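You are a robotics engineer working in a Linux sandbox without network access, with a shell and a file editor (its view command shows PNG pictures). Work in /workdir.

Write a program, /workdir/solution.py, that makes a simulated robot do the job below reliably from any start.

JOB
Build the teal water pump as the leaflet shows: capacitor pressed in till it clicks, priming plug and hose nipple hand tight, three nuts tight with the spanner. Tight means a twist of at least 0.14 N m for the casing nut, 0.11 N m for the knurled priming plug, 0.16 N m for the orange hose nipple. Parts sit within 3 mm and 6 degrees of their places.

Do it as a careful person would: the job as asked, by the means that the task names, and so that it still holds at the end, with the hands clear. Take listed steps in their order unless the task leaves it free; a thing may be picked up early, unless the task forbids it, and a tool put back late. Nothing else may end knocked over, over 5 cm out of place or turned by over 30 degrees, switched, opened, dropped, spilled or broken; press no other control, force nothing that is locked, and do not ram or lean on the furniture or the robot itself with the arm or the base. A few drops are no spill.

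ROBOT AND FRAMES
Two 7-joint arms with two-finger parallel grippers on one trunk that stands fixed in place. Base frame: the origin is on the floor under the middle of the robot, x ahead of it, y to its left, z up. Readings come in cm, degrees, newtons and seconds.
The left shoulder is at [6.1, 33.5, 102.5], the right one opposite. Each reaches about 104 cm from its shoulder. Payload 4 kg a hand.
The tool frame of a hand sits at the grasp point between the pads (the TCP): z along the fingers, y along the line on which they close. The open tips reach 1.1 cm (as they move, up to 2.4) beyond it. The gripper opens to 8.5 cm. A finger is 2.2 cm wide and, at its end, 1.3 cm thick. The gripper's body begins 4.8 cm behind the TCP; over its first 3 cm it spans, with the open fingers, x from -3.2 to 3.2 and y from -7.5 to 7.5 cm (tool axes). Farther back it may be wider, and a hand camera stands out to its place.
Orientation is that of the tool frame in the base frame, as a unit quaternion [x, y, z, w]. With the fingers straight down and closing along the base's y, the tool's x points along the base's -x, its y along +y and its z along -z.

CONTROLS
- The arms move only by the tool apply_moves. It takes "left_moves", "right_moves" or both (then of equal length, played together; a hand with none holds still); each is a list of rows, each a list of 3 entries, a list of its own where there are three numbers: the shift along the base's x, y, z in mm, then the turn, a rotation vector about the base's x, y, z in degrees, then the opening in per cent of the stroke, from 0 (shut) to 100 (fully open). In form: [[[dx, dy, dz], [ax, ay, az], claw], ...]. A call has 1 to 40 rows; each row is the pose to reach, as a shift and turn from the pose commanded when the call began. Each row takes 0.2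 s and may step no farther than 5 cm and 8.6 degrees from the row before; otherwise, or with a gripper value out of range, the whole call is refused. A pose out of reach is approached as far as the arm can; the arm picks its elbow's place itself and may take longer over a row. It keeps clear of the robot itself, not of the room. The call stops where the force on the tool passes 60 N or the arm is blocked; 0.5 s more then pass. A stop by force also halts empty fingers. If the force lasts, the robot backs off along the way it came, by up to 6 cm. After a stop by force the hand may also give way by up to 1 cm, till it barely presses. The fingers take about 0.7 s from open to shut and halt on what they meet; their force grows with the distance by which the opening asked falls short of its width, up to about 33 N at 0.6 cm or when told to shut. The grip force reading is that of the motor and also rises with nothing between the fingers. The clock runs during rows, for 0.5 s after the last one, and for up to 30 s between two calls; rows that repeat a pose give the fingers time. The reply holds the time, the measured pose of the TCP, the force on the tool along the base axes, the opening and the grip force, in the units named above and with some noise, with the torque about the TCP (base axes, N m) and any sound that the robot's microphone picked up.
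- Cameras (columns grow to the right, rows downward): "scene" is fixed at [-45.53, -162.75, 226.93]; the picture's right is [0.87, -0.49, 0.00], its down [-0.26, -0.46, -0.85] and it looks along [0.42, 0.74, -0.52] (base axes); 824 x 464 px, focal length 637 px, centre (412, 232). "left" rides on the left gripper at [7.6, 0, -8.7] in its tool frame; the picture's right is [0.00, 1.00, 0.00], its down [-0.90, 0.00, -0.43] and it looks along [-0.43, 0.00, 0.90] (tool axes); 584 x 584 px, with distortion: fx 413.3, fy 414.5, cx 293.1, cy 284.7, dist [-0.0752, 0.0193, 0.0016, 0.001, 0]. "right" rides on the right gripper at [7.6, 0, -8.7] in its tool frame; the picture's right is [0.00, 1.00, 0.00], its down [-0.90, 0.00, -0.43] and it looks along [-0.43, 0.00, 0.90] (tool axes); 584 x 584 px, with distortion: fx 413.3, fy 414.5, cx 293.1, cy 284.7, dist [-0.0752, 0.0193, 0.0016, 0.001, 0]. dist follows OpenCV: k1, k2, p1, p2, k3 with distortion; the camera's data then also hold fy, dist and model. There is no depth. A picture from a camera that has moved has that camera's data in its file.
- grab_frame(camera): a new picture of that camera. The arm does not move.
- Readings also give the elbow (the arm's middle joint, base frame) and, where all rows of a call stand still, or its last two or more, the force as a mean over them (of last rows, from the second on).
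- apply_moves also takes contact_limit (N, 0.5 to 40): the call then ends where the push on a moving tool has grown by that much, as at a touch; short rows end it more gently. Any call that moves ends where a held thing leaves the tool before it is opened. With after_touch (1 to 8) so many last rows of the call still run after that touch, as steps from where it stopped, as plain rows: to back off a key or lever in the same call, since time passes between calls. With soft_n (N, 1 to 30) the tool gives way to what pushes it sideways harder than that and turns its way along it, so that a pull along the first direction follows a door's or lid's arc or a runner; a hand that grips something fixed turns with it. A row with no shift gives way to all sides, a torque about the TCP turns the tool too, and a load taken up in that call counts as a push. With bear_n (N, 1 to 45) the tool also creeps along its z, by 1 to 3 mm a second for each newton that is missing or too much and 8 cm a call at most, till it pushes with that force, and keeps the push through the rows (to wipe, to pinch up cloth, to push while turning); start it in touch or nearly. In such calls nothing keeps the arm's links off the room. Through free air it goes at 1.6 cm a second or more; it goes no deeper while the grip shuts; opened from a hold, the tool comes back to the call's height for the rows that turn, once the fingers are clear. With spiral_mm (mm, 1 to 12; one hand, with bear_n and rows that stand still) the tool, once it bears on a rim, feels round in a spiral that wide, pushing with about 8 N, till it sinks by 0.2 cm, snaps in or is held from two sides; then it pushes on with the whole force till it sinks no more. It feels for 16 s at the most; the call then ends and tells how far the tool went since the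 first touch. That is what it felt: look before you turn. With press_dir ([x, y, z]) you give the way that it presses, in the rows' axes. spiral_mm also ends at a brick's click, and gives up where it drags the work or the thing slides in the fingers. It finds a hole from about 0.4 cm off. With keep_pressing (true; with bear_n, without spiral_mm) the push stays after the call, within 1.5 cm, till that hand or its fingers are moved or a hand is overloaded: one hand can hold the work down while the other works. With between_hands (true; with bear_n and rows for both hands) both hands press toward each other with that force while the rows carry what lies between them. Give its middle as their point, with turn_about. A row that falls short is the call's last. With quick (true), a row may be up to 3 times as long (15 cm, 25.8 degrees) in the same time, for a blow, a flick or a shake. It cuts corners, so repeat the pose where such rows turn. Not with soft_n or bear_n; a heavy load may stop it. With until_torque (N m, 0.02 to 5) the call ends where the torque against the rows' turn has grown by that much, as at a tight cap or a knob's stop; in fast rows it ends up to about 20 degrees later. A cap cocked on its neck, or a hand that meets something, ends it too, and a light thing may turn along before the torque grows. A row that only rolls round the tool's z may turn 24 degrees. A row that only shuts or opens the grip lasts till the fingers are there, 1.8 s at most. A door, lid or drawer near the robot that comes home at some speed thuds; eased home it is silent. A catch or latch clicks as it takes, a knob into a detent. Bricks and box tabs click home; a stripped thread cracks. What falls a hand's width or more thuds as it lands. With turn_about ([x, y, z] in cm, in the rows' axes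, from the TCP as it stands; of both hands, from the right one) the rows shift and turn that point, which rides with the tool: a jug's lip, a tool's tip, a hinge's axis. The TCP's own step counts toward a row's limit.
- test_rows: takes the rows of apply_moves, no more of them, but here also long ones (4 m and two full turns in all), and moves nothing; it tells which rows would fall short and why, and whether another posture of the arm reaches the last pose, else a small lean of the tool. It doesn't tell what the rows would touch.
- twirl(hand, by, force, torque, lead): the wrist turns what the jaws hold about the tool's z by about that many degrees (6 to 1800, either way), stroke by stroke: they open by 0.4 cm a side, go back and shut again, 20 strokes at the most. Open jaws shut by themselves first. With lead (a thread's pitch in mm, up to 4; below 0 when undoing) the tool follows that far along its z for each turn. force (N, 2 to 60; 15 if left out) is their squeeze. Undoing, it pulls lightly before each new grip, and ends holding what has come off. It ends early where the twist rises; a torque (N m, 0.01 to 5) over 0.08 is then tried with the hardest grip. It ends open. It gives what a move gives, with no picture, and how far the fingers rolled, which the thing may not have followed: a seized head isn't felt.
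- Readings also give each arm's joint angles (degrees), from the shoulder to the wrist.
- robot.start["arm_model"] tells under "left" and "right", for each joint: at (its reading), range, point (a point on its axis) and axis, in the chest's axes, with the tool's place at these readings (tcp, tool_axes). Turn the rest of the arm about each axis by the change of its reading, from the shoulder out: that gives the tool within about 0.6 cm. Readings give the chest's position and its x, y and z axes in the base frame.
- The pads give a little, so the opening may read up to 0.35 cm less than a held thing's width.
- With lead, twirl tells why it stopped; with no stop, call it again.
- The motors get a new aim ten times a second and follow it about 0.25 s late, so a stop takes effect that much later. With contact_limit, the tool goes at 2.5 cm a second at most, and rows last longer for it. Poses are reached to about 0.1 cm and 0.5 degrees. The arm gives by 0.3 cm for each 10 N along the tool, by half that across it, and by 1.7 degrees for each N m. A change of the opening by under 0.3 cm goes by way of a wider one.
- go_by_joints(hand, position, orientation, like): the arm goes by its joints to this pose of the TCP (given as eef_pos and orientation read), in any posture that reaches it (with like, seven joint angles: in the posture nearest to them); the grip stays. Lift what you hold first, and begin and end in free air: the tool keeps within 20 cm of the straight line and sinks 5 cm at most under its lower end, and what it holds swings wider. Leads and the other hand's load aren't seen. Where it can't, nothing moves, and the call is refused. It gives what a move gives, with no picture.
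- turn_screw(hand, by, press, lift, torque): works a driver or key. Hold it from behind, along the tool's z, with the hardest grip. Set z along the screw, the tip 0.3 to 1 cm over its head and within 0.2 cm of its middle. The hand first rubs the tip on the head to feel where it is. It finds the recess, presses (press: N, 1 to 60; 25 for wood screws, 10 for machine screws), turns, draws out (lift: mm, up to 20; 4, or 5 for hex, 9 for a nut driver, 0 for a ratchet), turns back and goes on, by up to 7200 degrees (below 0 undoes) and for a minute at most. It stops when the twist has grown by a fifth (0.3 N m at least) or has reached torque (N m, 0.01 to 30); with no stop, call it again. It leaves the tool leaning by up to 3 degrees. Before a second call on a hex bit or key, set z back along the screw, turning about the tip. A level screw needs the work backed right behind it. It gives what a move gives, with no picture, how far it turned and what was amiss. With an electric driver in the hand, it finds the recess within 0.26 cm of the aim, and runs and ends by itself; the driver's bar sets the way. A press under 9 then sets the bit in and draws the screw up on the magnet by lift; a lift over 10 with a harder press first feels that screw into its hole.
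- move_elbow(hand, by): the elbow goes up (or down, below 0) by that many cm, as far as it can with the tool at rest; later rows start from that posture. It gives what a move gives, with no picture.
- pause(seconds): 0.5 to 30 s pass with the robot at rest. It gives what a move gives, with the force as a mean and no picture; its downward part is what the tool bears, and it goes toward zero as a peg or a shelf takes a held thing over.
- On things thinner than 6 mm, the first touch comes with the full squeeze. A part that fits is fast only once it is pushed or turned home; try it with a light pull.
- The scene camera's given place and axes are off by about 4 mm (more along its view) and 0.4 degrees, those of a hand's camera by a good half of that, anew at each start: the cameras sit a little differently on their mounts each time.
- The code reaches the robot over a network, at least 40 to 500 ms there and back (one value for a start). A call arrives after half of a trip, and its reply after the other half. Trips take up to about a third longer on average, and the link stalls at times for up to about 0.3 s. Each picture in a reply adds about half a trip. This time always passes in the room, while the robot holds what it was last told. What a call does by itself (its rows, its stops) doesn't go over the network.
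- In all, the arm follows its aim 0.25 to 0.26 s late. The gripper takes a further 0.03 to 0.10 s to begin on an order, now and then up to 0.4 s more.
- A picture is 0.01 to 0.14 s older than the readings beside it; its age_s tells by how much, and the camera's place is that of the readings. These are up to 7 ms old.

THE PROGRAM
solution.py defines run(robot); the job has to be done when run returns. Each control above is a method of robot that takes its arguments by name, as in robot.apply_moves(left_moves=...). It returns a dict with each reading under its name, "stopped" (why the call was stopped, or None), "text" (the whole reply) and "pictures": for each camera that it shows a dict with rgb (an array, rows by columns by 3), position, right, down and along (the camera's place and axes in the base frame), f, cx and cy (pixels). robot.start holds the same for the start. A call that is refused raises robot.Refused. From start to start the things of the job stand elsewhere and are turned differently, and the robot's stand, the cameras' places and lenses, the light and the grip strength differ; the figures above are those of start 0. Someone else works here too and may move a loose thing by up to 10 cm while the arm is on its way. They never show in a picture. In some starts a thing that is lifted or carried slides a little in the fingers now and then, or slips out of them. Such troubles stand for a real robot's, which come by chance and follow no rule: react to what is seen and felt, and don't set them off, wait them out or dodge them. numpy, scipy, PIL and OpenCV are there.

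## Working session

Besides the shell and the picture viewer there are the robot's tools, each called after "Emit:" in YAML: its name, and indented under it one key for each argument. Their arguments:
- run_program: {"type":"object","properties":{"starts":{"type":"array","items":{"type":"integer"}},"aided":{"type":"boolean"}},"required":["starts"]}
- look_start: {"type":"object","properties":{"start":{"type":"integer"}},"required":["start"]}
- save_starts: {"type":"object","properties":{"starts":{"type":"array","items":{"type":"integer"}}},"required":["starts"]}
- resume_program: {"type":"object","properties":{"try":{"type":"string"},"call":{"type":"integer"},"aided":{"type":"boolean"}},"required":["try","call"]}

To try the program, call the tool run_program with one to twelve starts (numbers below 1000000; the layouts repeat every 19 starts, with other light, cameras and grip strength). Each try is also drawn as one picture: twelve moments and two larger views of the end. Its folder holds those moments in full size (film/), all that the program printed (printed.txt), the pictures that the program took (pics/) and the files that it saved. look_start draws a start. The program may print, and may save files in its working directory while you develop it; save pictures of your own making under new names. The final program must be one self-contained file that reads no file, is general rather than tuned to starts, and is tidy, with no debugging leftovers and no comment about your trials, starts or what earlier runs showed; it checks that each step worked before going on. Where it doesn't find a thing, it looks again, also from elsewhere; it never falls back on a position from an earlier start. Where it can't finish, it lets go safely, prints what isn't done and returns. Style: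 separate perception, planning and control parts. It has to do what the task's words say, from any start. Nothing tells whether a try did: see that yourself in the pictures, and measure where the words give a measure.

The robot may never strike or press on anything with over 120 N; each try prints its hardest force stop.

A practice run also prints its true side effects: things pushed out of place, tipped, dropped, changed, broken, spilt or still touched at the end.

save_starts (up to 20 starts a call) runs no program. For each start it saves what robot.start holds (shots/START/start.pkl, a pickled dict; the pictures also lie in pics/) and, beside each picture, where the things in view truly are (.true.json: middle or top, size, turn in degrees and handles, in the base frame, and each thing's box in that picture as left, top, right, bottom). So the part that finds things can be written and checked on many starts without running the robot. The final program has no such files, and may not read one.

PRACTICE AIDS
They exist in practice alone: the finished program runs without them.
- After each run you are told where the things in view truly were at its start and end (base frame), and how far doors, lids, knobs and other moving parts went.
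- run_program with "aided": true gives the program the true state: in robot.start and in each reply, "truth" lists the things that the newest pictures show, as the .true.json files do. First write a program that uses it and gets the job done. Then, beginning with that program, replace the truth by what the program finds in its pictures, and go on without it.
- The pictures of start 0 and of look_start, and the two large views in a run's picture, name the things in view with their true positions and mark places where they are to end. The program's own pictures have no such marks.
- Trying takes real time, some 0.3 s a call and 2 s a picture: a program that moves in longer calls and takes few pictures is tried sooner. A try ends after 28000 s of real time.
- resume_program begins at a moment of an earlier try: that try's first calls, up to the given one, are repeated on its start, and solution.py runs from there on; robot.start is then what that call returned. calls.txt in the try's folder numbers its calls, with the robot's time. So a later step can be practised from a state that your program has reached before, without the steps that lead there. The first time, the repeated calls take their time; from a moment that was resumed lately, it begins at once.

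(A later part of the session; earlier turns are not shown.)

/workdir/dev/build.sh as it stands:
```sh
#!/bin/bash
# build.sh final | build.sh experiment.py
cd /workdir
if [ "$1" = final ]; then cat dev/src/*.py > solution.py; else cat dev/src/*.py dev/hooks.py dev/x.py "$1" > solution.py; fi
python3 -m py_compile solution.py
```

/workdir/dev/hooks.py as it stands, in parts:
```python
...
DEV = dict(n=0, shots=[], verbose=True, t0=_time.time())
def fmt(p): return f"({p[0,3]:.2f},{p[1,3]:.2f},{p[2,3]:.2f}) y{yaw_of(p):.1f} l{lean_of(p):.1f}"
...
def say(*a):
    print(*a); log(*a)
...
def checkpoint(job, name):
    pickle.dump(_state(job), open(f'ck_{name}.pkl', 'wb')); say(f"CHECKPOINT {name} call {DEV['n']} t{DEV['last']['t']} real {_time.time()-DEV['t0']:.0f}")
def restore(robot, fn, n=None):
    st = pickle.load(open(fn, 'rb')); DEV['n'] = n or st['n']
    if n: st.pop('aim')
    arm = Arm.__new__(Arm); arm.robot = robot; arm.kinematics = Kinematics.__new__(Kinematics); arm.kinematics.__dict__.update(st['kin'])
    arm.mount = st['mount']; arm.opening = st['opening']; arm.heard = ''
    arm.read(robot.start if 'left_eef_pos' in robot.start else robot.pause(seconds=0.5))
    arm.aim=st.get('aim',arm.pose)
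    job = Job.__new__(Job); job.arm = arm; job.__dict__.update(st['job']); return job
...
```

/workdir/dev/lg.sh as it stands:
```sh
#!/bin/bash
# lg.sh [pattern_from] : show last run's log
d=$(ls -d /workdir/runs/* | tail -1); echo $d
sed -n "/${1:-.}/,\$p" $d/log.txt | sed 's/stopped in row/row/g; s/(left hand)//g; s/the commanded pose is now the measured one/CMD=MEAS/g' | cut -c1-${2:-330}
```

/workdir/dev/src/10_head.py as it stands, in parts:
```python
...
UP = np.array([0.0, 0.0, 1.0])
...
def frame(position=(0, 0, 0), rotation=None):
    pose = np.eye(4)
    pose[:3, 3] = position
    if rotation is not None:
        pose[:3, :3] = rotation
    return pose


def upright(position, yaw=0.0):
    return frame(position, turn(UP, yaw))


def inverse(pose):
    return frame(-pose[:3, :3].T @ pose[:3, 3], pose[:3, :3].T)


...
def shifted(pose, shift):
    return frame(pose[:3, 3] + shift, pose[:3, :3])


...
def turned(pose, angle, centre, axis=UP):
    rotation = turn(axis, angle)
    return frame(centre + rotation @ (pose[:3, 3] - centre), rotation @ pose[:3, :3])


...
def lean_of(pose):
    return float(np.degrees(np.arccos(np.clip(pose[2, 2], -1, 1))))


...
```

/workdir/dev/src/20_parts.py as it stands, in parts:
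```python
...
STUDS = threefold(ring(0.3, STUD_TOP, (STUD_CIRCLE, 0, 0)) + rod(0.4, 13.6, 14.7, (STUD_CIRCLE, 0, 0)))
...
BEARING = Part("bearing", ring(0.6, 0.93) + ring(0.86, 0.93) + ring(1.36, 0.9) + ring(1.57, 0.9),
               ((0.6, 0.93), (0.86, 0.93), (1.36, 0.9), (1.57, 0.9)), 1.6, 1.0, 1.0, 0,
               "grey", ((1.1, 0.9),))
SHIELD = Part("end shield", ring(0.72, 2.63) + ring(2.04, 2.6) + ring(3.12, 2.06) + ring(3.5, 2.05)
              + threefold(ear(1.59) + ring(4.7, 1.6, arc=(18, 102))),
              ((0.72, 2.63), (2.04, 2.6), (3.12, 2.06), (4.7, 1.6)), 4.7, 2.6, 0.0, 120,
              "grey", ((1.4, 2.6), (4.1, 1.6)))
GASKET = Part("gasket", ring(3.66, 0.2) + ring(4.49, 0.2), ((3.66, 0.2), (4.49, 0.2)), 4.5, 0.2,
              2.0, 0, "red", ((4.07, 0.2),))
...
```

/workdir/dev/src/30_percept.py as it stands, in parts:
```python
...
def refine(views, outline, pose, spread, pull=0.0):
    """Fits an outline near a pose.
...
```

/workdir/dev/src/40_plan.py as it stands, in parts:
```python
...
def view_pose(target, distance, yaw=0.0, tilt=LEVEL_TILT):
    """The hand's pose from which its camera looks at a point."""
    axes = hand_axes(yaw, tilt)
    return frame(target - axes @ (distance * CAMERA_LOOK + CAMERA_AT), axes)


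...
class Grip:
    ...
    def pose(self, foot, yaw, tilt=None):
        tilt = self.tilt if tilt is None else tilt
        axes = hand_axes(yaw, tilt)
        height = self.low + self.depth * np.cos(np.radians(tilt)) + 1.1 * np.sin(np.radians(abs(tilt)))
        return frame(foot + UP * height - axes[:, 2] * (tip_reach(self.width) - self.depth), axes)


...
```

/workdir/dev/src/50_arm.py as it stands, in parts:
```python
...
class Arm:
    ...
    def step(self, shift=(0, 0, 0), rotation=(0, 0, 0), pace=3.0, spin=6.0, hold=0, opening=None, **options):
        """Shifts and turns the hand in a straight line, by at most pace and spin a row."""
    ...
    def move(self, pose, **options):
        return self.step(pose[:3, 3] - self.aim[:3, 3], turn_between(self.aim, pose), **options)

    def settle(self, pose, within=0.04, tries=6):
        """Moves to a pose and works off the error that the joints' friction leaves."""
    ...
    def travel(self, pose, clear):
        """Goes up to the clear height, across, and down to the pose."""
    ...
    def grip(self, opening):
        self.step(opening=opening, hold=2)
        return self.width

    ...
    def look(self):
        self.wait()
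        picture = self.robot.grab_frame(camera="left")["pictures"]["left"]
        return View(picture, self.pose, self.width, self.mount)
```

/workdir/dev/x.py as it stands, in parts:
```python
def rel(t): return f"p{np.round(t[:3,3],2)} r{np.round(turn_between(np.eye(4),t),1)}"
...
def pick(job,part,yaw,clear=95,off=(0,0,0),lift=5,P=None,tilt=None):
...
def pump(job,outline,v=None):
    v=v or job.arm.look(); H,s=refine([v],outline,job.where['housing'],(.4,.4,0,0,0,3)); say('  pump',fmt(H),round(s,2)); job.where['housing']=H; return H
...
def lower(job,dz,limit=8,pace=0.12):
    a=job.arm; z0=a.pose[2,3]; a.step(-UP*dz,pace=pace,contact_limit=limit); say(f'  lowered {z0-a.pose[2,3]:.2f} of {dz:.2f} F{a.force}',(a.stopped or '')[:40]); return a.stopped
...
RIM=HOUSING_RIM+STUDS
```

```bash
cd /workdir; cat >> dev/x.py <<'E'
def over(job,part,held,z,outline,clear=96,off=(0,0,0),yaw=0):
    a=job.arm; H=job.where['housing']; T=H@upright(UP*z+off,yaw)@inverse(held)
    L=turned(shifted(T,(-7,0,2)),-15,T[:3,3]+(-7,0,2),(0,1,0)) if lean_of(T)>170 else shifted(T,(-5,0,2))
    a.travel(L,clear); v=a.look(); H=pump(job,outline,v)
    P=a.pose@held; Q,s=refine([v],part.outline,P,(.3,.3,.1,2,2,4 if part.period else 0),pull=0.01); h2=inverse(a.pose)@Q
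    say('  inhand',part.name,rel(inverse(held)@h2),round(s,2))
    return H,h2
def down(job,H,h,*dzs):
    a=job.arm
    for dz in dzs:
        lower(job,dz,6); say('   ',fmt(inverse(H)@a.pose@h))
        if a.stopped: break
    lower(job,0.8,12,0.06); say('   ',fmt(inverse(H)@a.pose@h))
def seat(job,part,H,z,v=None):
    v=v or job.arm.look(); P,s=refine([v],part.outline,H@frame(UP*z),(.3,.3,.5,2,2,2 if part.period else 0),pull=0.005); say('  seat',part.name,fmt(inverse(H)@P),round(s,2))
def overview(job):
    a=job.arm; a.travel(view_pose(job.where['housing'][:3,3]+UP*13,19),96); return a.look()
E
cat > dev/e.py <<'E'
def body(robot):
    job=restore(robot,'/workdir/runs/009_start0/ck_rotor.pkl'); a=job.arm; B=74.03
    DEV['truth']=['bearing','shield','gasket','seal']
    held,h2=pick(job,BEARING,0,clear=95)
    H,h2=over(job,BEARING,held,17.5,RIM)
    a.move(H@frame(UP*17.5)@inverse(h2)); a.settle(H@frame(UP*16.7)@inverse(h2))
    down(job,H,h2,3,4)
    a.grip(4.0); a.step(UP*8); v=overview(job); H=pump(job,RIM,v); seat(job,BEARING,H,11.2,v)
    checkpoint(job,'bearing')
    held,h2=pick(job,SHIELD,yaw_of,clear=96,lift=4)
    H,h2=over(job,SHIELD,held,17.2,RIM)
    a.move(H@frame(UP*17.2)@inverse(h2));a.settle(H@frame(UP*16.6)@inverse(h2))
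    down(job,H,h2,3.5,4)
    a.grip(5.0); a.step(UP*7);  v=overview(job); H=pump(job,STUDS,v); seat(job,SHIELD,H,10.5,v)
    checkpoint(job,'shield')
    held,h2=pick(job,GASKET,90,clear=96,lift=3,off=(-4.07,0,0))
    checkpoint(job,'gasket_up')
E
dev/build.sh dev/e.py
```

```text
(no output)
```

Emit:
resume_program:
  try: "009_start0"
  call: 103
  aided: true

```text
start 0: the program ran to its end; ended at 292 s after 78 calls; force stops 0; side effects: none; picture: runs/010_start0/film.png
truly, at the start (base frame, cm): teal pump housing middle [74.6, 29.9, 81.4], turned -90.0 degrees; pump rotor middle [80.2, 56.5, 82.3], turned -95.0 degrees; pump bearing middle [57.4, 43.0, 75.5], turned -96.0 degrees; end shield middle [74.0, 43.7, 75.3], turned -87.0 degrees; red gasket middle [58.3, 52.1, 76.1], turned -96.0 degrees; shaft seal middle [56.8, 37.0, 75.7], turned -96.0 degrees; brass impeller middle [56.1, 30.0, 75.7], turned -96.0 degrees; teal pump casing middle [80.5, 14.8, 77.1], turned -101.0 degrees; pump capacitor middle [68.5, 6.2, 78.7], turned -90.0 degrees; casing nut middle [60.9, 19.8, 75.5], turned -82.0 degrees; casing nut middle [61.5, 15.3, 75.5], turned -82.0 degrees; casing nut middle [62.1, 10.8, 75.5], turned -82.0 degrees; knurled priming plug middle [68.5, 19.9, 76.1], turned -90.0 degrees; orange hose nipple middle [68.5, 13.5, 77.2], turned -90.0 degrees; pump parts board middle [57.3, 42.2, 75.0], turned -96.0 degrees; spanner middle [55.3, 9.4, 75.8], turned -92.0 degrees
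truly, at the end (base frame, cm): teal pump housing middle [72.3, 30.3, 81.4], turned -90.0 degrees; red gasket middle [58.0, 52.3, 76.1], turned -93.0 degrees; brass impeller middle [56.1, 30.0, 75.7], turned -96.0 degrees; teal pump casing middle [80.5, 14.8, 77.1], turned -101.0 degrees; pump parts board middle [57.3, 42.2, 75.0], turned -96.0 degrees; rotor rest middle [80.0, 56.4, 75.3], turned -95.0 degrees; fittings holder middle [68.5, 12.7, 74.9], turned -90.0 degrees; black test lead middle [62.4, -29.2, 74.2]; spanner middle [55.3, 9.4, 75.8], turned -92.0 degrees; red test lead middle [62.4, -21.2, 74.2]
  spot bearing (57.48,42.95,75.14) y0.0 l0.0 0.69
  inhand bearing d [-0.08 -0.02 -0.04] [ 0.2 -1.   0. ] 0.45 prior score [0.36] w 3.16
  pump (73.74,30.29,74.06) y-0.3 l0.0 0.61
  inhand bearing p[-0.05 -0.04 -0.03] r[-0.1 -0.9  0. ] 0.51
  lowered 3.00 of 3.00 F[-0.1  0.2 -1. ] 
    (0.01,-0.01,13.74) y0.2 l0.2
  lowered 2.50 of 4.00 F[ 0.5 -0.2  1.2] stopped in row 27 (left hand): the force
    (-0.02,-0.03,11.24) y0.2 l0.2
  lowered 0.00 of 0.80 F[-3.1  0.1 11.1] 
    (0.09,-0.01,11.24) y0.1 l0.4
  pump (73.73,30.32,74.06) y-0.2 l0.0 0.68
  seat bearing (-0.00,-0.01,10.87) y-0.0 l0.3 0.61
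CHECKPOINT bearing call 134 t216.6 real 47
  spot end shield (73.08,43.68,74.01) y2.8 l0.0 0.77
  inhand end shield d [ 0.02 -0.01  0.05] [ 0.2 -0.2 -0.1] 0.61 prior score [0.53] w 4.21
  pump (73.73,30.29,74.06) y-0.4 l0.0 0.46
  inhand end shield p[ 0.01 -0.02  0.07] r[-0.1 -0.1  0.2] 0.58
  lowered 3.53 of 3.50 F[ 0.5  0.6 -3.2] 
    (-0.03,0.08,13.11) y-0.1 l0.3
  lowered 2.30 of 4.00 F[ 1.2 -0.3 -1.2] stopped in row 24 (left hand): the force
    (0.03,0.03,10.81) y0.1 l0.2
  lowered 0.01 of 0.80 F[-0.1  0.1 -2. ] stopped in row 14 (left hand): the force
    (0.01,0.03,10.80) y0.1 l0.2
  pump (73.76,30.16,74.06) y1.1 l0.0 0.46
  seat end shield (-0.00,0.18,10.77) y-1.9 l0.6 0.76
CHECKPOINT shield call 168 t275.1 real 100
  spot gasket (58.32,52.16,76.03) y0.0 l0.0 0.81
  inhand gasket d [0.06 0.03 0.04] [ 0.5  2.1 -0. ] 0.14 prior score [0.09] w 0.0
CHECKPOINT gasket_up call 181 t291.9 real 113
real 113 calls 181
```

```bash
cd /workdir; dev/lg.sh . 230 | grep -E "contact|   T |heard" | sed 's/; rest.*//' | uniq | tail -12
```

```text
   T bearing [67.3, 30.3, 94.0] y-96.0 t15; shield [74.0, 43.7, 75.3] y-87.0 t0; gasket [58.3, 52.1, 76.1] y-96.0 t0
#125 apply [25] [-0.0,-0.0,-30.0] r0.0 c0 {'contact_limit': 6} t198.0 -> [73.86,30.29,90.36] y0.3 l0.8 F[-0.1,0.2,-1.0] T[0.02,0.0,0.01] w3.16 g32.8 q3,4=8,32 
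#126 apply [34] [-0.0,-0.0,-40.0] r0.0 c0 {'contact_limit': 6} t203.9 -> [73.83,30.27,87.86] y0.3 l0.8 F[0.5,-0.2,1.2] T[-0.01,0.01,0.0] w3.16 g32.8 q3,4=8,35 row 27 : the force on the tool changed by as much as was asked; the com
#127 apply [14] [-0.0,-0.0,-8.0] r0.0 c0 {'contact_limit': 12} t207.3 -> [73.93,30.29,87.86] y0.2 l0.6 F[-3.1,0.1,11.1] T[0.01,0.07,-0.02] w3.16 g32.5 q3,4=8,35 
   T bearing [73.7, 30.3, 85.7] y-96.0 t0; shield [74.0, 43.7, 75.3] y-87.0 t0; gasket [58.3, 52.1, 76.1] y-96.0 t0; seal [56.8, 37.0, 75.7] y-96.0 t0
   T bearing [73.7, 30.3, 85.7] y-96.0 t0; shield [74.0, 43.7, 79.3] y-87.0 t0; gasket [58.3, 52.1, 76.1] y-96.0 t0; seal [56.8, 37.0, 75.7] y-96.0 t0
   T bearing [73.7, 30.3, 85.7] y-96.0 t0; shield [68.5, 30.3, 94.9] y-90.0 t15; gasket [58.3, 52.1, 76.1] y-96.0 t0
#160 apply [30] [-0.0,-0.0,-35.0] r0.0 c0 {'contact_limit': 6} t258.2 -> [73.73,30.4,91.47] y-0.7 l0.3 F[0.5,0.6,-3.2] T[0.03,-0.02,0.02] w4.21 g33.0 q3,4=10,32 
#161 apply [34] [-0.0,-0.0,-40.0] r0.0 c0 {'contact_limit': 6} t263.6 -> [73.79,30.34,89.17] y-0.6 l0.2 F[1.2,-0.3,-1.2] T[0.07,-0.01,0.01] w4.21 g32.7 q3,4=10,35 row 24 : the force on the tool changed by as much as was asked; the
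#162 apply [14] [-0.0,-0.0,-8.0] r0.0 c0 {'contact_limit': 12} t267.1 -> [73.77,30.34,89.16] y-0.6 l0.2 F[-0.1,0.1,-2.0] T[0.05,-0.01,-0.03] w4.21 g32.8 q3,4=10,35 row 14 : the force on the tool changed by as much as was asked; th
   T bearing [73.7, 30.3, 85.7] y-96.0 t0; shield [74.7, 30.3, 86.1] y-91.0 t0; gasket [58.3, 52.1, 76.1] y-96.0 t0; seal [56.8, 37.0, 75.7] y-96.0 t0
   T bearing [73.7, 30.3, 85.7] y-96.0 t0; shield [74.7, 30.3, 86.1] y-91.0 t0; gasket [58.0, 52.3, 76.1] y-93.0 t0
```

```bash
cd /workdir; ls; wc -l dev/src/*.py dev/*.py; cat dev/build.sh
```

```text
__pycache__
dev
pics
runs
shots
solution.py
start0
  104 dev/src/10_head.py
  135 dev/src/20_parts.py
  262 dev/src/30_percept.py
  110 dev/src/40_plan.py
  105 dev/src/50_arm.py
   38 dev/src/60_job.py
   78 dev/base0.py
   59 dev/cal0.py
   17 dev/e.py
   51 dev/hooks.py
   27 dev/kin.py
   58 dev/meas.py
   18 dev/mont.py
   19 dev/pt.py
   20 dev/sh.py
   54 dev/x.py
 1155 total
#!/bin/bash
# build.sh final | build.sh experiment.py
cd /workdir
if [ "$1" = final ]; then cat dev/src/*.py > solution.py; else cat dev/src/*.py dev/hooks.py dev/x.py "$1" > solution.py; fi
python3 -m py_compile solution.py
```

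```bash
cd /workdir; cat dev/src/10_head.py dev/src/20_parts.py
```

```text
"""Builds the teal water pump of the leaflet with the left arm.

Lengths are in cm and angles in degrees.  A pose is a 4 x 4 matrix in the base frame.
"""
import itertools
from dataclasses import dataclass, field

import cv2
import numpy as np
from scipy.ndimage import maximum_filter
from scipy.optimize import least_squares
from scipy.spatial.transform import Rotation

UP = np.array([0.0, 0.0, 1.0])


class Failed(Exception):
    """A step of the job did not work."""


# ======================================================================================
# Geometry
# ======================================================================================

def unit(v):
    return np.asarray(v, float) / np.linalg.norm(v, axis=-1, keepdims=True)


def wrap(angle, period=360.0):
    return (angle + period / 2) % period - period / 2


def polar(radius, angle, z=0.0):
    return np.array([radius * np.cos(np.radians(angle)), radius * np.sin(np.radians(angle)), z])


def bearing_of(v):
    return float(np.degrees(np.arctan2(v[1], v[0])))


def turn(axis, angle):
    return Rotation.from_rotvec(unit(axis) * angle, degrees=True).as_matrix()


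def frame(position=(0, 0, 0), rotation=None):
    pose = np.eye(4)
    pose[:3, 3] = position
    if rotation is not None:
        pose[:3, :3] = rotation
    return pose


def upright(position, yaw=0.0):
    return frame(position, turn(UP, yaw))


def inverse(pose):
    return frame(-pose[:3, :3].T @ pose[:3, 3], pose[:3, :3].T)


def place(pose, points):
    return np.asarray(points, float) @ pose[:3, :3].T + pose[:3, 3]


def shifted(pose, shift):
    return frame(pose[:3, 3] + shift, pose[:3, :3])


def raised(pose, height):
    return shifted(pose, UP * height)


def turned(pose, angle, centre, axis=UP):
    rotation = turn(axis, angle)
    return frame(centre + rotation @ (pose[:3, 3] - centre), rotation @ pose[:3, :3])


def yaw_of(pose):
    return bearing_of(pose[:3, 0])


def lean_of(pose):
    return float(np.degrees(np.arccos(np.clip(pose[2, 2], -1, 1))))


def turn_between(start, end):
    return Rotation.from_matrix(end[:3, :3] @ start[:3, :3].T).as_rotvec(degrees=True)


def gap(a, b):
    """Level distance between two poses."""
    return float(np.linalg.norm(a[:2, 3] - b[:2, 3]))


def hand_axes(yaw, tilt=0.0):
    """Fingers down, leaning by tilt toward yaw, the camera on the side they lean to."""
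    return turn(UP, yaw) @ turn([0, 1, 0], -tilt) @ np.diag([1.0, -1.0, -1.0])


def tip_reach(width):
    """How far the finger tips stand beyond the tool point at an opening."""
    return float(np.sqrt(5.75 ** 2 - (width / 2 - 0.55) ** 2) - 3.3)


# ======================================================================================
# The parts: each in its own frame, z up from its foot
# ======================================================================================

STUD_CIRCLE = 5.6
STUD_ANGLES = (0.0, 120.0, -120.0)
STUD_TOP = 14.88
CUP = np.array([-7.63, 0.0, 6.55])
PLUG_PORT = polar(5.6, -60.0, 4.97)
NIPPLE_PORT = np.array([0.0, 0.0, 6.15])


@dataclass
class Outline:
    """Edges of a part as points with their directions; rods add view-dependent sides."""
    points: np.ndarray = field(default_factory=lambda: np.zeros((0, 3)))
    tangents: np.ndarray = field(default_factory=lambda: np.zeros((0, 3)))
    rods: tuple = ()

    def __add__(self, other):
        return Outline(np.vstack([self.points, other.points]),
                       np.vstack([self.tangents, other.tangents]), self.rods + other.rods)

    def moved(self, pose):
        rods = tuple((place(pose, a), place(pose, b), r) for a, b, r in self.rods)
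        return Outline(place(pose, self.points), self.tangents @ pose[:3, :3].T, rods)

    def seen_from(self, eye):
        points, tangents = [self.points], [self.tangents]
        for a, b, radius in self.rods:
            side = radius * unit(np.cross(b - a, eye - a))
            for sign in (-1, 1):
                line = path([a + sign * side, b + sign * side])
                points.append(line.points)
                tangents.append(line.tangents)
        return np.vstack(points), np.vstack(tangents)


def ring(radius, z, centre=(0, 0, 0), arc=(0.0, 360.0)):
    count = max(4, int((18 + 9 * radius) * (arc[1] - arc[0]) / 360))
    angles = arc[0] + (np.arange(count) + 0.5) / count * (arc[1] - arc[0])
    return Outline(np.array([polar(radius, a, z) + [centre[0], centre[1], 0] for a in angles]),
                   np.array([polar(1, a + 90) for a in angles]))


def path(corners, step=0.25):
    outline = Outline()
    for a, b in zip(np.array(corners[:-1], float), np.array(corners[1:], float)):
        count = max(3, int(np.linalg.norm(b - a) / step))
        along = (np.arange(count)[:, None] + 0.5) / count
        outline += Outline(a + along * (b - a), np.tile(unit(b - a), (count, 1)))
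    return outline


def rod(radius, low, high, centre=(0, 0, 0)):
    return Outline(rods=((np.array([centre[0], centre[1], low]),
                          np.array([centre[0], centre[1], high]), radius),))


def hexagon(across_flats, z):
    """A hexagon with a corner on the x axis."""
    return path([polar(across_flats / np.sqrt(3), 60 * k, z) for k in range(7)], 0.15)


def threefold(outline):
    return sum((outline.moved(upright((0, 0, 0), a)) for a in STUD_ANGLES), Outline())


def ear(z):
    centre = (STUD_CIRCLE, 0, 0)
    return ring(0.467, z, centre) + ring(0.98, z, centre, (-80, 80))


def flatted(radius, flat, z):
    """A circle with a flat that faces -y."""
    half = np.degrees(np.arccos(flat / radius))
    return (ring(radius, z, arc=(half - 90, 270 - half))
            + path([polar(radius, -90 - half, z), polar(radius, half - 90, z)], 0.08))


@dataclass
class Part:
    name: str
    outline: Outline
    circles: tuple          # (radius, z) of the edges round its axis that give it away
    radius: float
    height: float
    rest: float             # how high its foot stands over the bench when laid out
    period: float = 0.0     # the turn after which it looks the same; 0 for a round part
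    colour: str = "grey"
    spots: tuple = ()       # (radius, z) of the faces that show that colour


STUDS = threefold(ring(0.3, STUD_TOP, (STUD_CIRCLE, 0, 0)) + rod(0.4, 13.6, 14.7, (STUD_CIRCLE, 0, 0)))
CUP_RIM = ring(1.55, 6.5, CUP) + ring(1.83, 6.57, CUP)
HOUSING_RIM = (ring(4.34, 11.08) + ring(4.67, 11.12)
               + threefold(ring(0.92, 11.13, (STUD_CIRCLE, 0, 0), (-120, 120))))
SHAFT_END = flatted(0.57, 0.43, 13.4)
SPANNER_SHANK = sum((path([(1.4, s * 0.66, 0.55), (4.0, s * 0.55, 0.55), (10.5, s * 0.62, 0.55),
                           (13.4, s * 0.82, 0.55)], 0.4) for s in (-1, 1)), Outline())

HOUSING = Part("housing", HOUSING_RIM + ring(2.24, 9.6) + CUP_RIM + STUDS,
               ((4.34, 11.08), (4.67, 11.12), (2.24, 9.6)), 5.6, STUD_TOP, 0.0, 360)
CAPACITOR = Part("capacitor", ring(1.5, 5.7) + rod(1.5, 2.8, 5.5), ((1.5, 5.7),), 1.5, 5.8, 1.8,
                 0, "white", ((1.2, 5.7),))
ROTOR = Part("rotor", ring(1.35, 6.85) + ring(2.1, 6.8) + SHAFT_END + rod(0.6, 8.4, 11.3)
             + rod(2.2, 2.0, 6.4), ((1.35, 6.85), (2.1, 6.8), (0.57, 13.4)), 2.2, 13.4, 1.6, 360,
             "grey", ((1.7, 6.85),))
BEARING = Part("bearing", ring(0.6, 0.93) + ring(0.86, 0.93) + ring(1.36, 0.9) + ring(1.57, 0.9),
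               ((0.6, 0.93), (0.86, 0.93), (1.36, 0.9), (1.57, 0.9)), 1.6, 1.0, 1.0, 0,
               "grey", ((1.1, 0.9),))
SHIELD = Part("end shield", ring(0.72, 2.63) + ring(2.04, 2.6) + ring(3.12, 2.06) + ring(3.5, 2.05)
              + threefold(ear(1.59) + ring(4.7, 1.6, arc=(18, 102))),
              ((0.72, 2.63), (2.04, 2.6), (3.12, 2.06), (4.7, 1.6)), 4.7, 2.6, 0.0, 120,
              "grey", ((1.4, 2.6), (4.1, 1.6)))
GASKET = Part("gasket", ring(3.66, 0.2) + ring(4.49, 0.2), ((3.66, 0.2), (4.49, 0.2)), 4.5, 0.2,
              2.0, 0, "red", ((4.07, 0.2),))
SEAL = Part("shaft seal", ring(0.615, 1.39) + ring(1.2, 1.4), ((0.615, 1.39), (1.2, 1.4)), 1.2, 1.4,
            1.0, 0, "black", ((0.9, 1.4),))
IMPELLER = Part("impeller", ring(0.7, 1.52) + ring(1.06, 1.42) + ring(2.88, 0.18),
                ((0.7, 1.52), (1.06, 1.42), (2.88, 0.18)), 2.9, 1.5, 1.0, 0, "brass", ((2.0, 0.4),))
CASING = Part("casing", ring(1.04, 6.12) + ring(1.76, 6.1) + ring(3.7, 4.38) + ring(4.1, 3.81)
              + threefold(ear(1.0)) + ring(0.525, 4.95, PLUG_PORT) + ring(0.92, 4.93, PLUG_PORT),
              ((1.04, 6.12), (1.76, 6.1), (4.1, 3.81)), 4.6, 6.2, 0.0, 360, "teal", ((2.8, 4.4),))
NUT = Part("nut", ring(0.4, 0.64) + hexagon(1.3, 0.58), ((0.4, 0.64), (0.68, 0.58)), 0.75, 0.65, 1.2,
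           60, "grey", ((0.53, 0.64),))
PLUG = Part("priming plug", ring(1.0, 2.18) + rod(1.1, 1.0, 2.0), ((1.04, 2.18),), 1.1, 2.2, 1.0, 0,
            "brass", ((0.3, 2.2), (0.7, 2.2)))
NIPPLE = Part("hose nipple", ring(0.575, 4.71) + ring(0.82, 4.71) + ring(1.6, 2.28),
              ((0.575, 4.71), (0.82, 4.71), (1.6, 2.28)), 1.65, 4.7, 0.9, 0, "red", ((1.3, 2.3),))
SPANNER = Part("spanner", ring(1.04, 0.8) + hexagon(1.36, 0.8) + SPANNER_SHANK
               + ring(1.46, 0.6, (15.05, -0.1, 0), (80, 150)) + ring(1.46, 0.6, (15.05, -0.1, 0), (215, 300)),
               ((1.04, 0.8), (0.72, 0.8)), 1.05, 0.9, 1.3, 360, "grey", ((0.88, 0.8),))
```

```bash
cd /workdir; cat dev/src/30_percept.py
```

```text
# ======================================================================================
# Perception
# ======================================================================================

def edge_field(image):
    """Edges as ridges of height about 1, their direction doubled so that polarity drops out."""
    smooth = cv2.GaussianBlur(image, (0, 0), 0.7)
    gx, gy = (cv2.Sobel(smooth, cv2.CV_32F, *order, scale=1 / 8) for order in ((1, 0), (0, 1)))
    xx, yy, xy = (gx * gx).sum(2), (gy * gy).sum(2), (gx * gy).sum(2)
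    peak = cv2.GaussianBlur(cv2.dilate(xx + yy, np.ones((3, 3))), (0, 0), 1.0)
    return np.dstack([xx - yy, 2 * xy]) / (peak + 30.0)[..., None]


def sample(image, pixels):
    grid = np.clip(pixels, -9, 9999).astype(np.float32).reshape(-1, pixels.shape[-2], 2)
    return cv2.remap(image, grid, None, cv2.INTER_LINEAR).reshape(*pixels.shape[:-1], -1)


class View:
    """A picture of the hand camera with the camera's place."""

    def __init__(self, picture, tool, width, mount):
        self.rgb = picture["rgb"]
        self.matrix = np.array([[picture["f"], 0, picture["cx"]],
                                [0, picture.get("fy", picture["f"]), picture["cy"]], [0, 0, 1.0]])
        self.dist = np.array(picture.get("dist", np.zeros(5)), float)
        axes = np.array([picture["right"], picture["down"], picture["along"]]).T
        self.given = frame(picture["position"], Rotation.from_matrix(axes).as_matrix())
        self.tool, self.width = tool, width
        self.correct(mount)
        self.fields = {}

    def correct(self, mount):
        self.pose = self.given @ mount
        self.eye = self.pose[:3, 3]
        self.clear = self.clear_of_fingers()

    def clear_of_fingers(self):
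        mask = np.ones(self.rgb.shape[:2], np.float32)
        half, tip = self.width / 2, tip_reach(self.width)
        for side in (-1, 1):
            for box in (((-1.15, 1.15), (half - 0.05, half + 1.4), (tip - 4.0, tip + 0.05)),
                        ((-1.5, 1.5), (half + 0.4, half + 2.6), (tip - 5.6, tip - 3.2)),
                        ((-2.0, 2.0), (1.6, half + 2.6), (-6.3, tip - 5.2))):
                corners = np.array(list(itertools.product(*box))) * [1, side, 1]
                pixels = self.project(place(self.tool, corners))
                cv2.fillConvexPoly(mask, cv2.convexHull(pixels.round().astype(np.int32)), 0)
        mask[-42:] = 0
        return mask

    def project(self, points):
        local = (points - self.eye) @ self.pose[:3, :3]
        depth = np.maximum(local[..., 2], 0.5)
        x, y = np.clip(local[..., 0] / depth, -1.5, 1.5), np.clip(local[..., 1] / depth, -1.5, 1.5)
        k1, k2, p1, p2, k3 = self.dist
        r2 = x * x + y * y
        gain = 1 + r2 * (k1 + r2 * (k2 + r2 * k3))
        u = x * gain + 2 * p1 * x * y + p2 * (r2 + 2 * x * x)
        v = y * gain + p1 * (r2 + 2 * y * y) + 2 * p2 * x * y
        return np.stack([u * self.matrix[0, 0] + self.matrix[0, 2],
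                         v * self.matrix[1, 1] + self.matrix[1, 2]], -1)

    def rays(self, pixels):
        """Directions of pixels in the camera's axes."""
        flat = cv2.undistortPoints(np.reshape(pixels, (-1, 1, 2)).astype(float), self.matrix, self.dist)
        return np.c_[flat[:, 0], np.ones(len(flat))]

    def pixels_per_cm(self, point):
        return self.matrix[0, 0] / np.linalg.norm(point - self.eye)

    def edges(self, blur=0):
        """The edge field, blurred by so many pixels, and the finger mask as a third layer."""
        if blur not in self.fields:
            if blur:
                edges = cv2.GaussianBlur(self.edges()[..., :2], (0, 0), blur) * np.hypot(1, blur * 0.8)
            else:
                edges = edge_field(self.rgb.astype(np.float32)) * self.clear[..., None]
            self.fields[blur] = np.dstack([edges, self.clear]).astype(np.float32)
        return self.fields[blur]

    def plan(self, xs, ys, z):
        """The picture as seen on a level plane, with its mask; rows go with x, columns with y."""
        grid = np.stack(np.broadcast_arrays(xs[:, None], ys[None, :], z), -1)
        pixels = self.project(grid)
        return sample(self.rgb, pixels).astype(np.float32), sample(self.clear, pixels)[..., 0]


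def calibrate(views):
    """The camera's true place on its mount, from features that several views share."""
    sift = cv2.SIFT_create(contrastThreshold=0.015, enable_precise_upscale=True)
    features = []
    for view in views:
        grey = cv2.cvtColor(view.rgb, cv2.COLOR_RGB2GRAY)
        mask = cv2.erode(view.clear, np.ones((15, 15))).astype(np.uint8)
        points, descriptors = sift.detectAndCompute(grey, mask)
        features.append((view.rays([p.pt for p in points]), descriptors))
    pairs = []
    for (i, (rays_i, desc_i)), (j, (rays_j, desc_j)) in itertools.combinations(enumerate(features), 2):
        for best, second in cv2.BFMatcher().knnMatch(desc_i, desc_j, k=2):
            if best.distance < 0.75 * second.distance:
                pairs.append((i, j, rays_i[best.queryIdx], rays_j[best.trainIdx]))
    if len(pairs) < 100:
        raise Failed("too few features to calibrate the hand camera")
    first, second, rays_a, rays_b = (np.array(column) for column in zip(*pairs))
    given = np.array([view.given for view in views])

    def mount_of(x):
        return frame(x[:3], Rotation.from_rotvec(x[3:], degrees=True).as_matrix())

    def misses(x):
        poses = given @ mount_of(x)
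        a = np.einsum("nij,nj->ni", poses[first, :3, :3], rays_a)
        b = np.einsum("nij,nj->ni", poses[second, :3, :3], rays_b)
        base = poses[second, :3, 3] - poses[first, :3, 3]
        spread = np.sqrt((np.cross(base, a) ** 2).sum(1) + (np.cross(base, b) ** 2).sum(1))
        return np.r_[views[0].matrix[0, 0] * (np.cross(a, b) * base).sum(1) / spread, x]

    x = np.zeros(6)
    for scale in (3.0, 1.0, 0.4):
        x = least_squares(misses, x, loss="cauchy", f_scale=scale).x
    return mount_of(x)


def agreement(views, outline, poses, blur=0.0):
    """How well the outline lies on the pictures' edges at each pose: about 0 to 1."""
    poses = np.reshape(poses, (-1, 4, 4))
    total, weight = np.zeros(len(poses)), np.zeros(len(poses))
    for view in views:
        points, tangents = outline.seen_from(place(inverse(poses[0]), view.eye))
        axes = poses[:, :3, :3].transpose(0, 2, 1)
        world = points @ axes + poses[:, None, :3, 3]
        pixels = view.project(world)
        along = view.project(world + 0.01 * tangents @ axes) - pixels
        u, v = along[..., 0], along[..., 1]
        level = min(6, int(round(blur * view.pixels_per_cm(poses[0, :3, 3]))))
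        found = sample(view.edges(level), pixels)
        match = (found[..., 0] * (v * v - u * u) - found[..., 1] * 2 * u * v) / (u * u + v * v + 1e-12)
        total += match.mean(1)
        weight += found[..., 2].mean(1)
    return total / np.maximum(weight, 0.6)


def refine(views, outline, pose, spread, pull=0.0):
    """Fits an outline near a pose.

    spread: how far it may be off along and about the base axes, six numbers.
    pull: how strongly the fit is drawn back to the given pose.
    """
    rng = np.random.default_rng(0)
    spread = np.array(spread, float)
    centre = place(pose, outline.seen_from(UP + 1)[0].mean(0))
    free = spread > 0
    mean, scatter = np.zeros(free.sum()), np.eye(free.sum()) * 0.5
    count = 40 * free.sum()

    def poses_of(steps):
        full = np.zeros((len(steps), 6))
        full[:, free] = steps * spread[free]
        rotations = Rotation.from_rotvec(full[:, 3:], degrees=True).as_matrix()
        poses = np.tile(np.eye(4), (len(steps), 1, 1))
        poses[:, :3, :3] = rotations @ pose[:3, :3]
        poses[:, :3, 3] = centre + rotations @ (pose[:3, 3] - centre) + full[:, :3]
        return poses

    for blur in (0.3, 0.2, 0.12, 0.06, 0.04, 0.0, 0.0, 0.0, 0.0, 0.0):
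        steps = mean + rng.standard_normal((count, len(mean))) @ scatter.T
        steps[0] = mean
        scores = agreement(views, outline, poses_of(steps), blur * min(0.6, spread[:3].max()))
        scores -= pull * (steps ** 2).sum(1)
        elite = steps[np.argsort(-scores)[:count // 8]]
        mean = elite.mean(0)
        scatter = np.linalg.cholesky(0.85 * np.atleast_2d(np.cov(elite.T)) + 0.15 * scatter @ scatter.T)
    best = poses_of(mean[None])[0]
    return best, float(agreement(views, outline, best)[0])


def best_yaw(views, outline, pose, period, blur=0.1):
    options = [turned(pose, a, pose[:3, 3], pose[:3, 2]) for a in np.arange(-period / 2, period / 2, 1.0)]
    return options[int(np.argmax(agreement(views, Outline(outline.points, outline.tangents), options, blur)))]


def colour_share(views, part, pose):
    """The share of the part's faces that show its colour; glare counts as half."""
    if not part.spots:
        return 1.0
    points = place(pose, np.vstack([ring(r, z).points for r, z in part.spots]))
    shares = []
    for view in views:
        pixels = view.project(points)
        seen = sample(view.clear, pixels)[:, 0] > 0.9
        if seen.sum() < 5:
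            continue
        r, g, b = sample(view.rgb, pixels)[seen].astype(float).T + 1
        level = np.median(view.rgb[:340:8, ::8])
        neutral = (r < 1.35 * b) & (g < 1.35 * r)
        tests = {"grey": neutral, "white": neutral & (g > 1.2 * level),
                 "black": (r < 1.5 * b) & (g < 1.4 * r) & (g < 1.1 * level),
                 "red": r > 1.3 * g, "teal": g > 1.3 * r, "brass": (g > 1.25 * b) & (r < 1.3 * g)}
        shares.append(np.maximum(tests[part.colour], 0.5 * (g > 235)).mean())
    return float(np.mean(shares)) if shares else 0.0


def circle_peaks(views, part, foot, area, count):
    """Places in an area (x from, x to, y from, y to) where the part's circles show."""
    step = 0.1 if part.radius < 2.5 else 0.15
    pad = max(r for r, _ in part.circles) + 0.5
    xs, ys = (np.arange(low - pad, high + pad, step) for low, high in (area[:2], area[2:]))
    total, weight = np.zeros((2, len(xs), len(ys)), np.float32)
    for view in views:
        plans = {}
        for radius, z in part.circles:
            key = round(z / 0.3)
            if key not in plans:
                image, clear = view.plan(xs, ys, foot + z)
                clear = cv2.erode(clear, np.ones((5, 5)))
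                plans[key] = edge_field(image) * clear[..., None], clear
            edges, clear = plans[key]
            half = int(radius / step) + 4
            row, column = np.mgrid[-half:half + 1, -half:half + 1] * step
            band = np.exp(-0.5 * ((np.hypot(row, column) - radius) / (0.7 * step)) ** 2)
            band /= band.sum()
            angle = 2 * np.arctan2(row, column)
            total += cv2.filter2D(edges[..., 0], -1, band * np.cos(angle))
            total += cv2.filter2D(edges[..., 1], -1, band * np.sin(angle))
            weight += cv2.filter2D(clear, -1, band)
    score = total / (weight + 0.5 * len(part.circles))
    inside = (((xs >= area[0]) & (xs <= area[1]))[:, None] & (ys >= area[2]) & (ys <= area[3]))
    peaks = np.argwhere((score == maximum_filter(score, 7)) & inside)
    peaks = peaks[np.argsort(-score[tuple(peaks.T)])[:count]]
    return [np.array([xs[i], ys[j], foot]) for i, j in peaks]


def showing(views, point, count):
    """The views that show a point best."""
    seen = [view for view in views if sample(view.clear, view.project(point[None]))[0, 0] > 0.5]
    return sorted(seen, key=lambda view: -unit(view.eye - point)[2] * view.pixels_per_cm(point))[:count]


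def detect(views, part, foot, area, taken=(), count=6, rise=0.0):
    """Upright poses of a part in an area with their scores, the best first.

    taken: (pose, radius) of places that belong to other things.
    rise: how far the height of its foot is in doubt.
    """
    found = []
    spots = [spot for spot in circle_peaks(views, part, foot, area, 8 * count)
             if all(gap(frame(spot), pose) > radius for pose, radius in taken)
             and colour_share(views, part, frame(spot)) > 0.3]
    for spot in spots[:count]:
        near = showing(views, spot + UP * part.circles[0][1], 4)
        if not near:
            continue
        pose = frame(spot)
        if part.period:
            pose = best_yaw(near, part.outline, pose, part.period)
        spin = min(10.0, 12.0 / part.radius) if part.period else 0.0
        pose, score = refine(near, part.outline, pose, (0.2, 0.2, rise, 0, 0, spin))
        if all(gap(pose, other) > part.radius for other, _ in found):
            found.append((pose, score * min(1.0, 0.4 + colour_share(near, part, pose))))
    return sorted(found, key=lambda item: -item[1])
```

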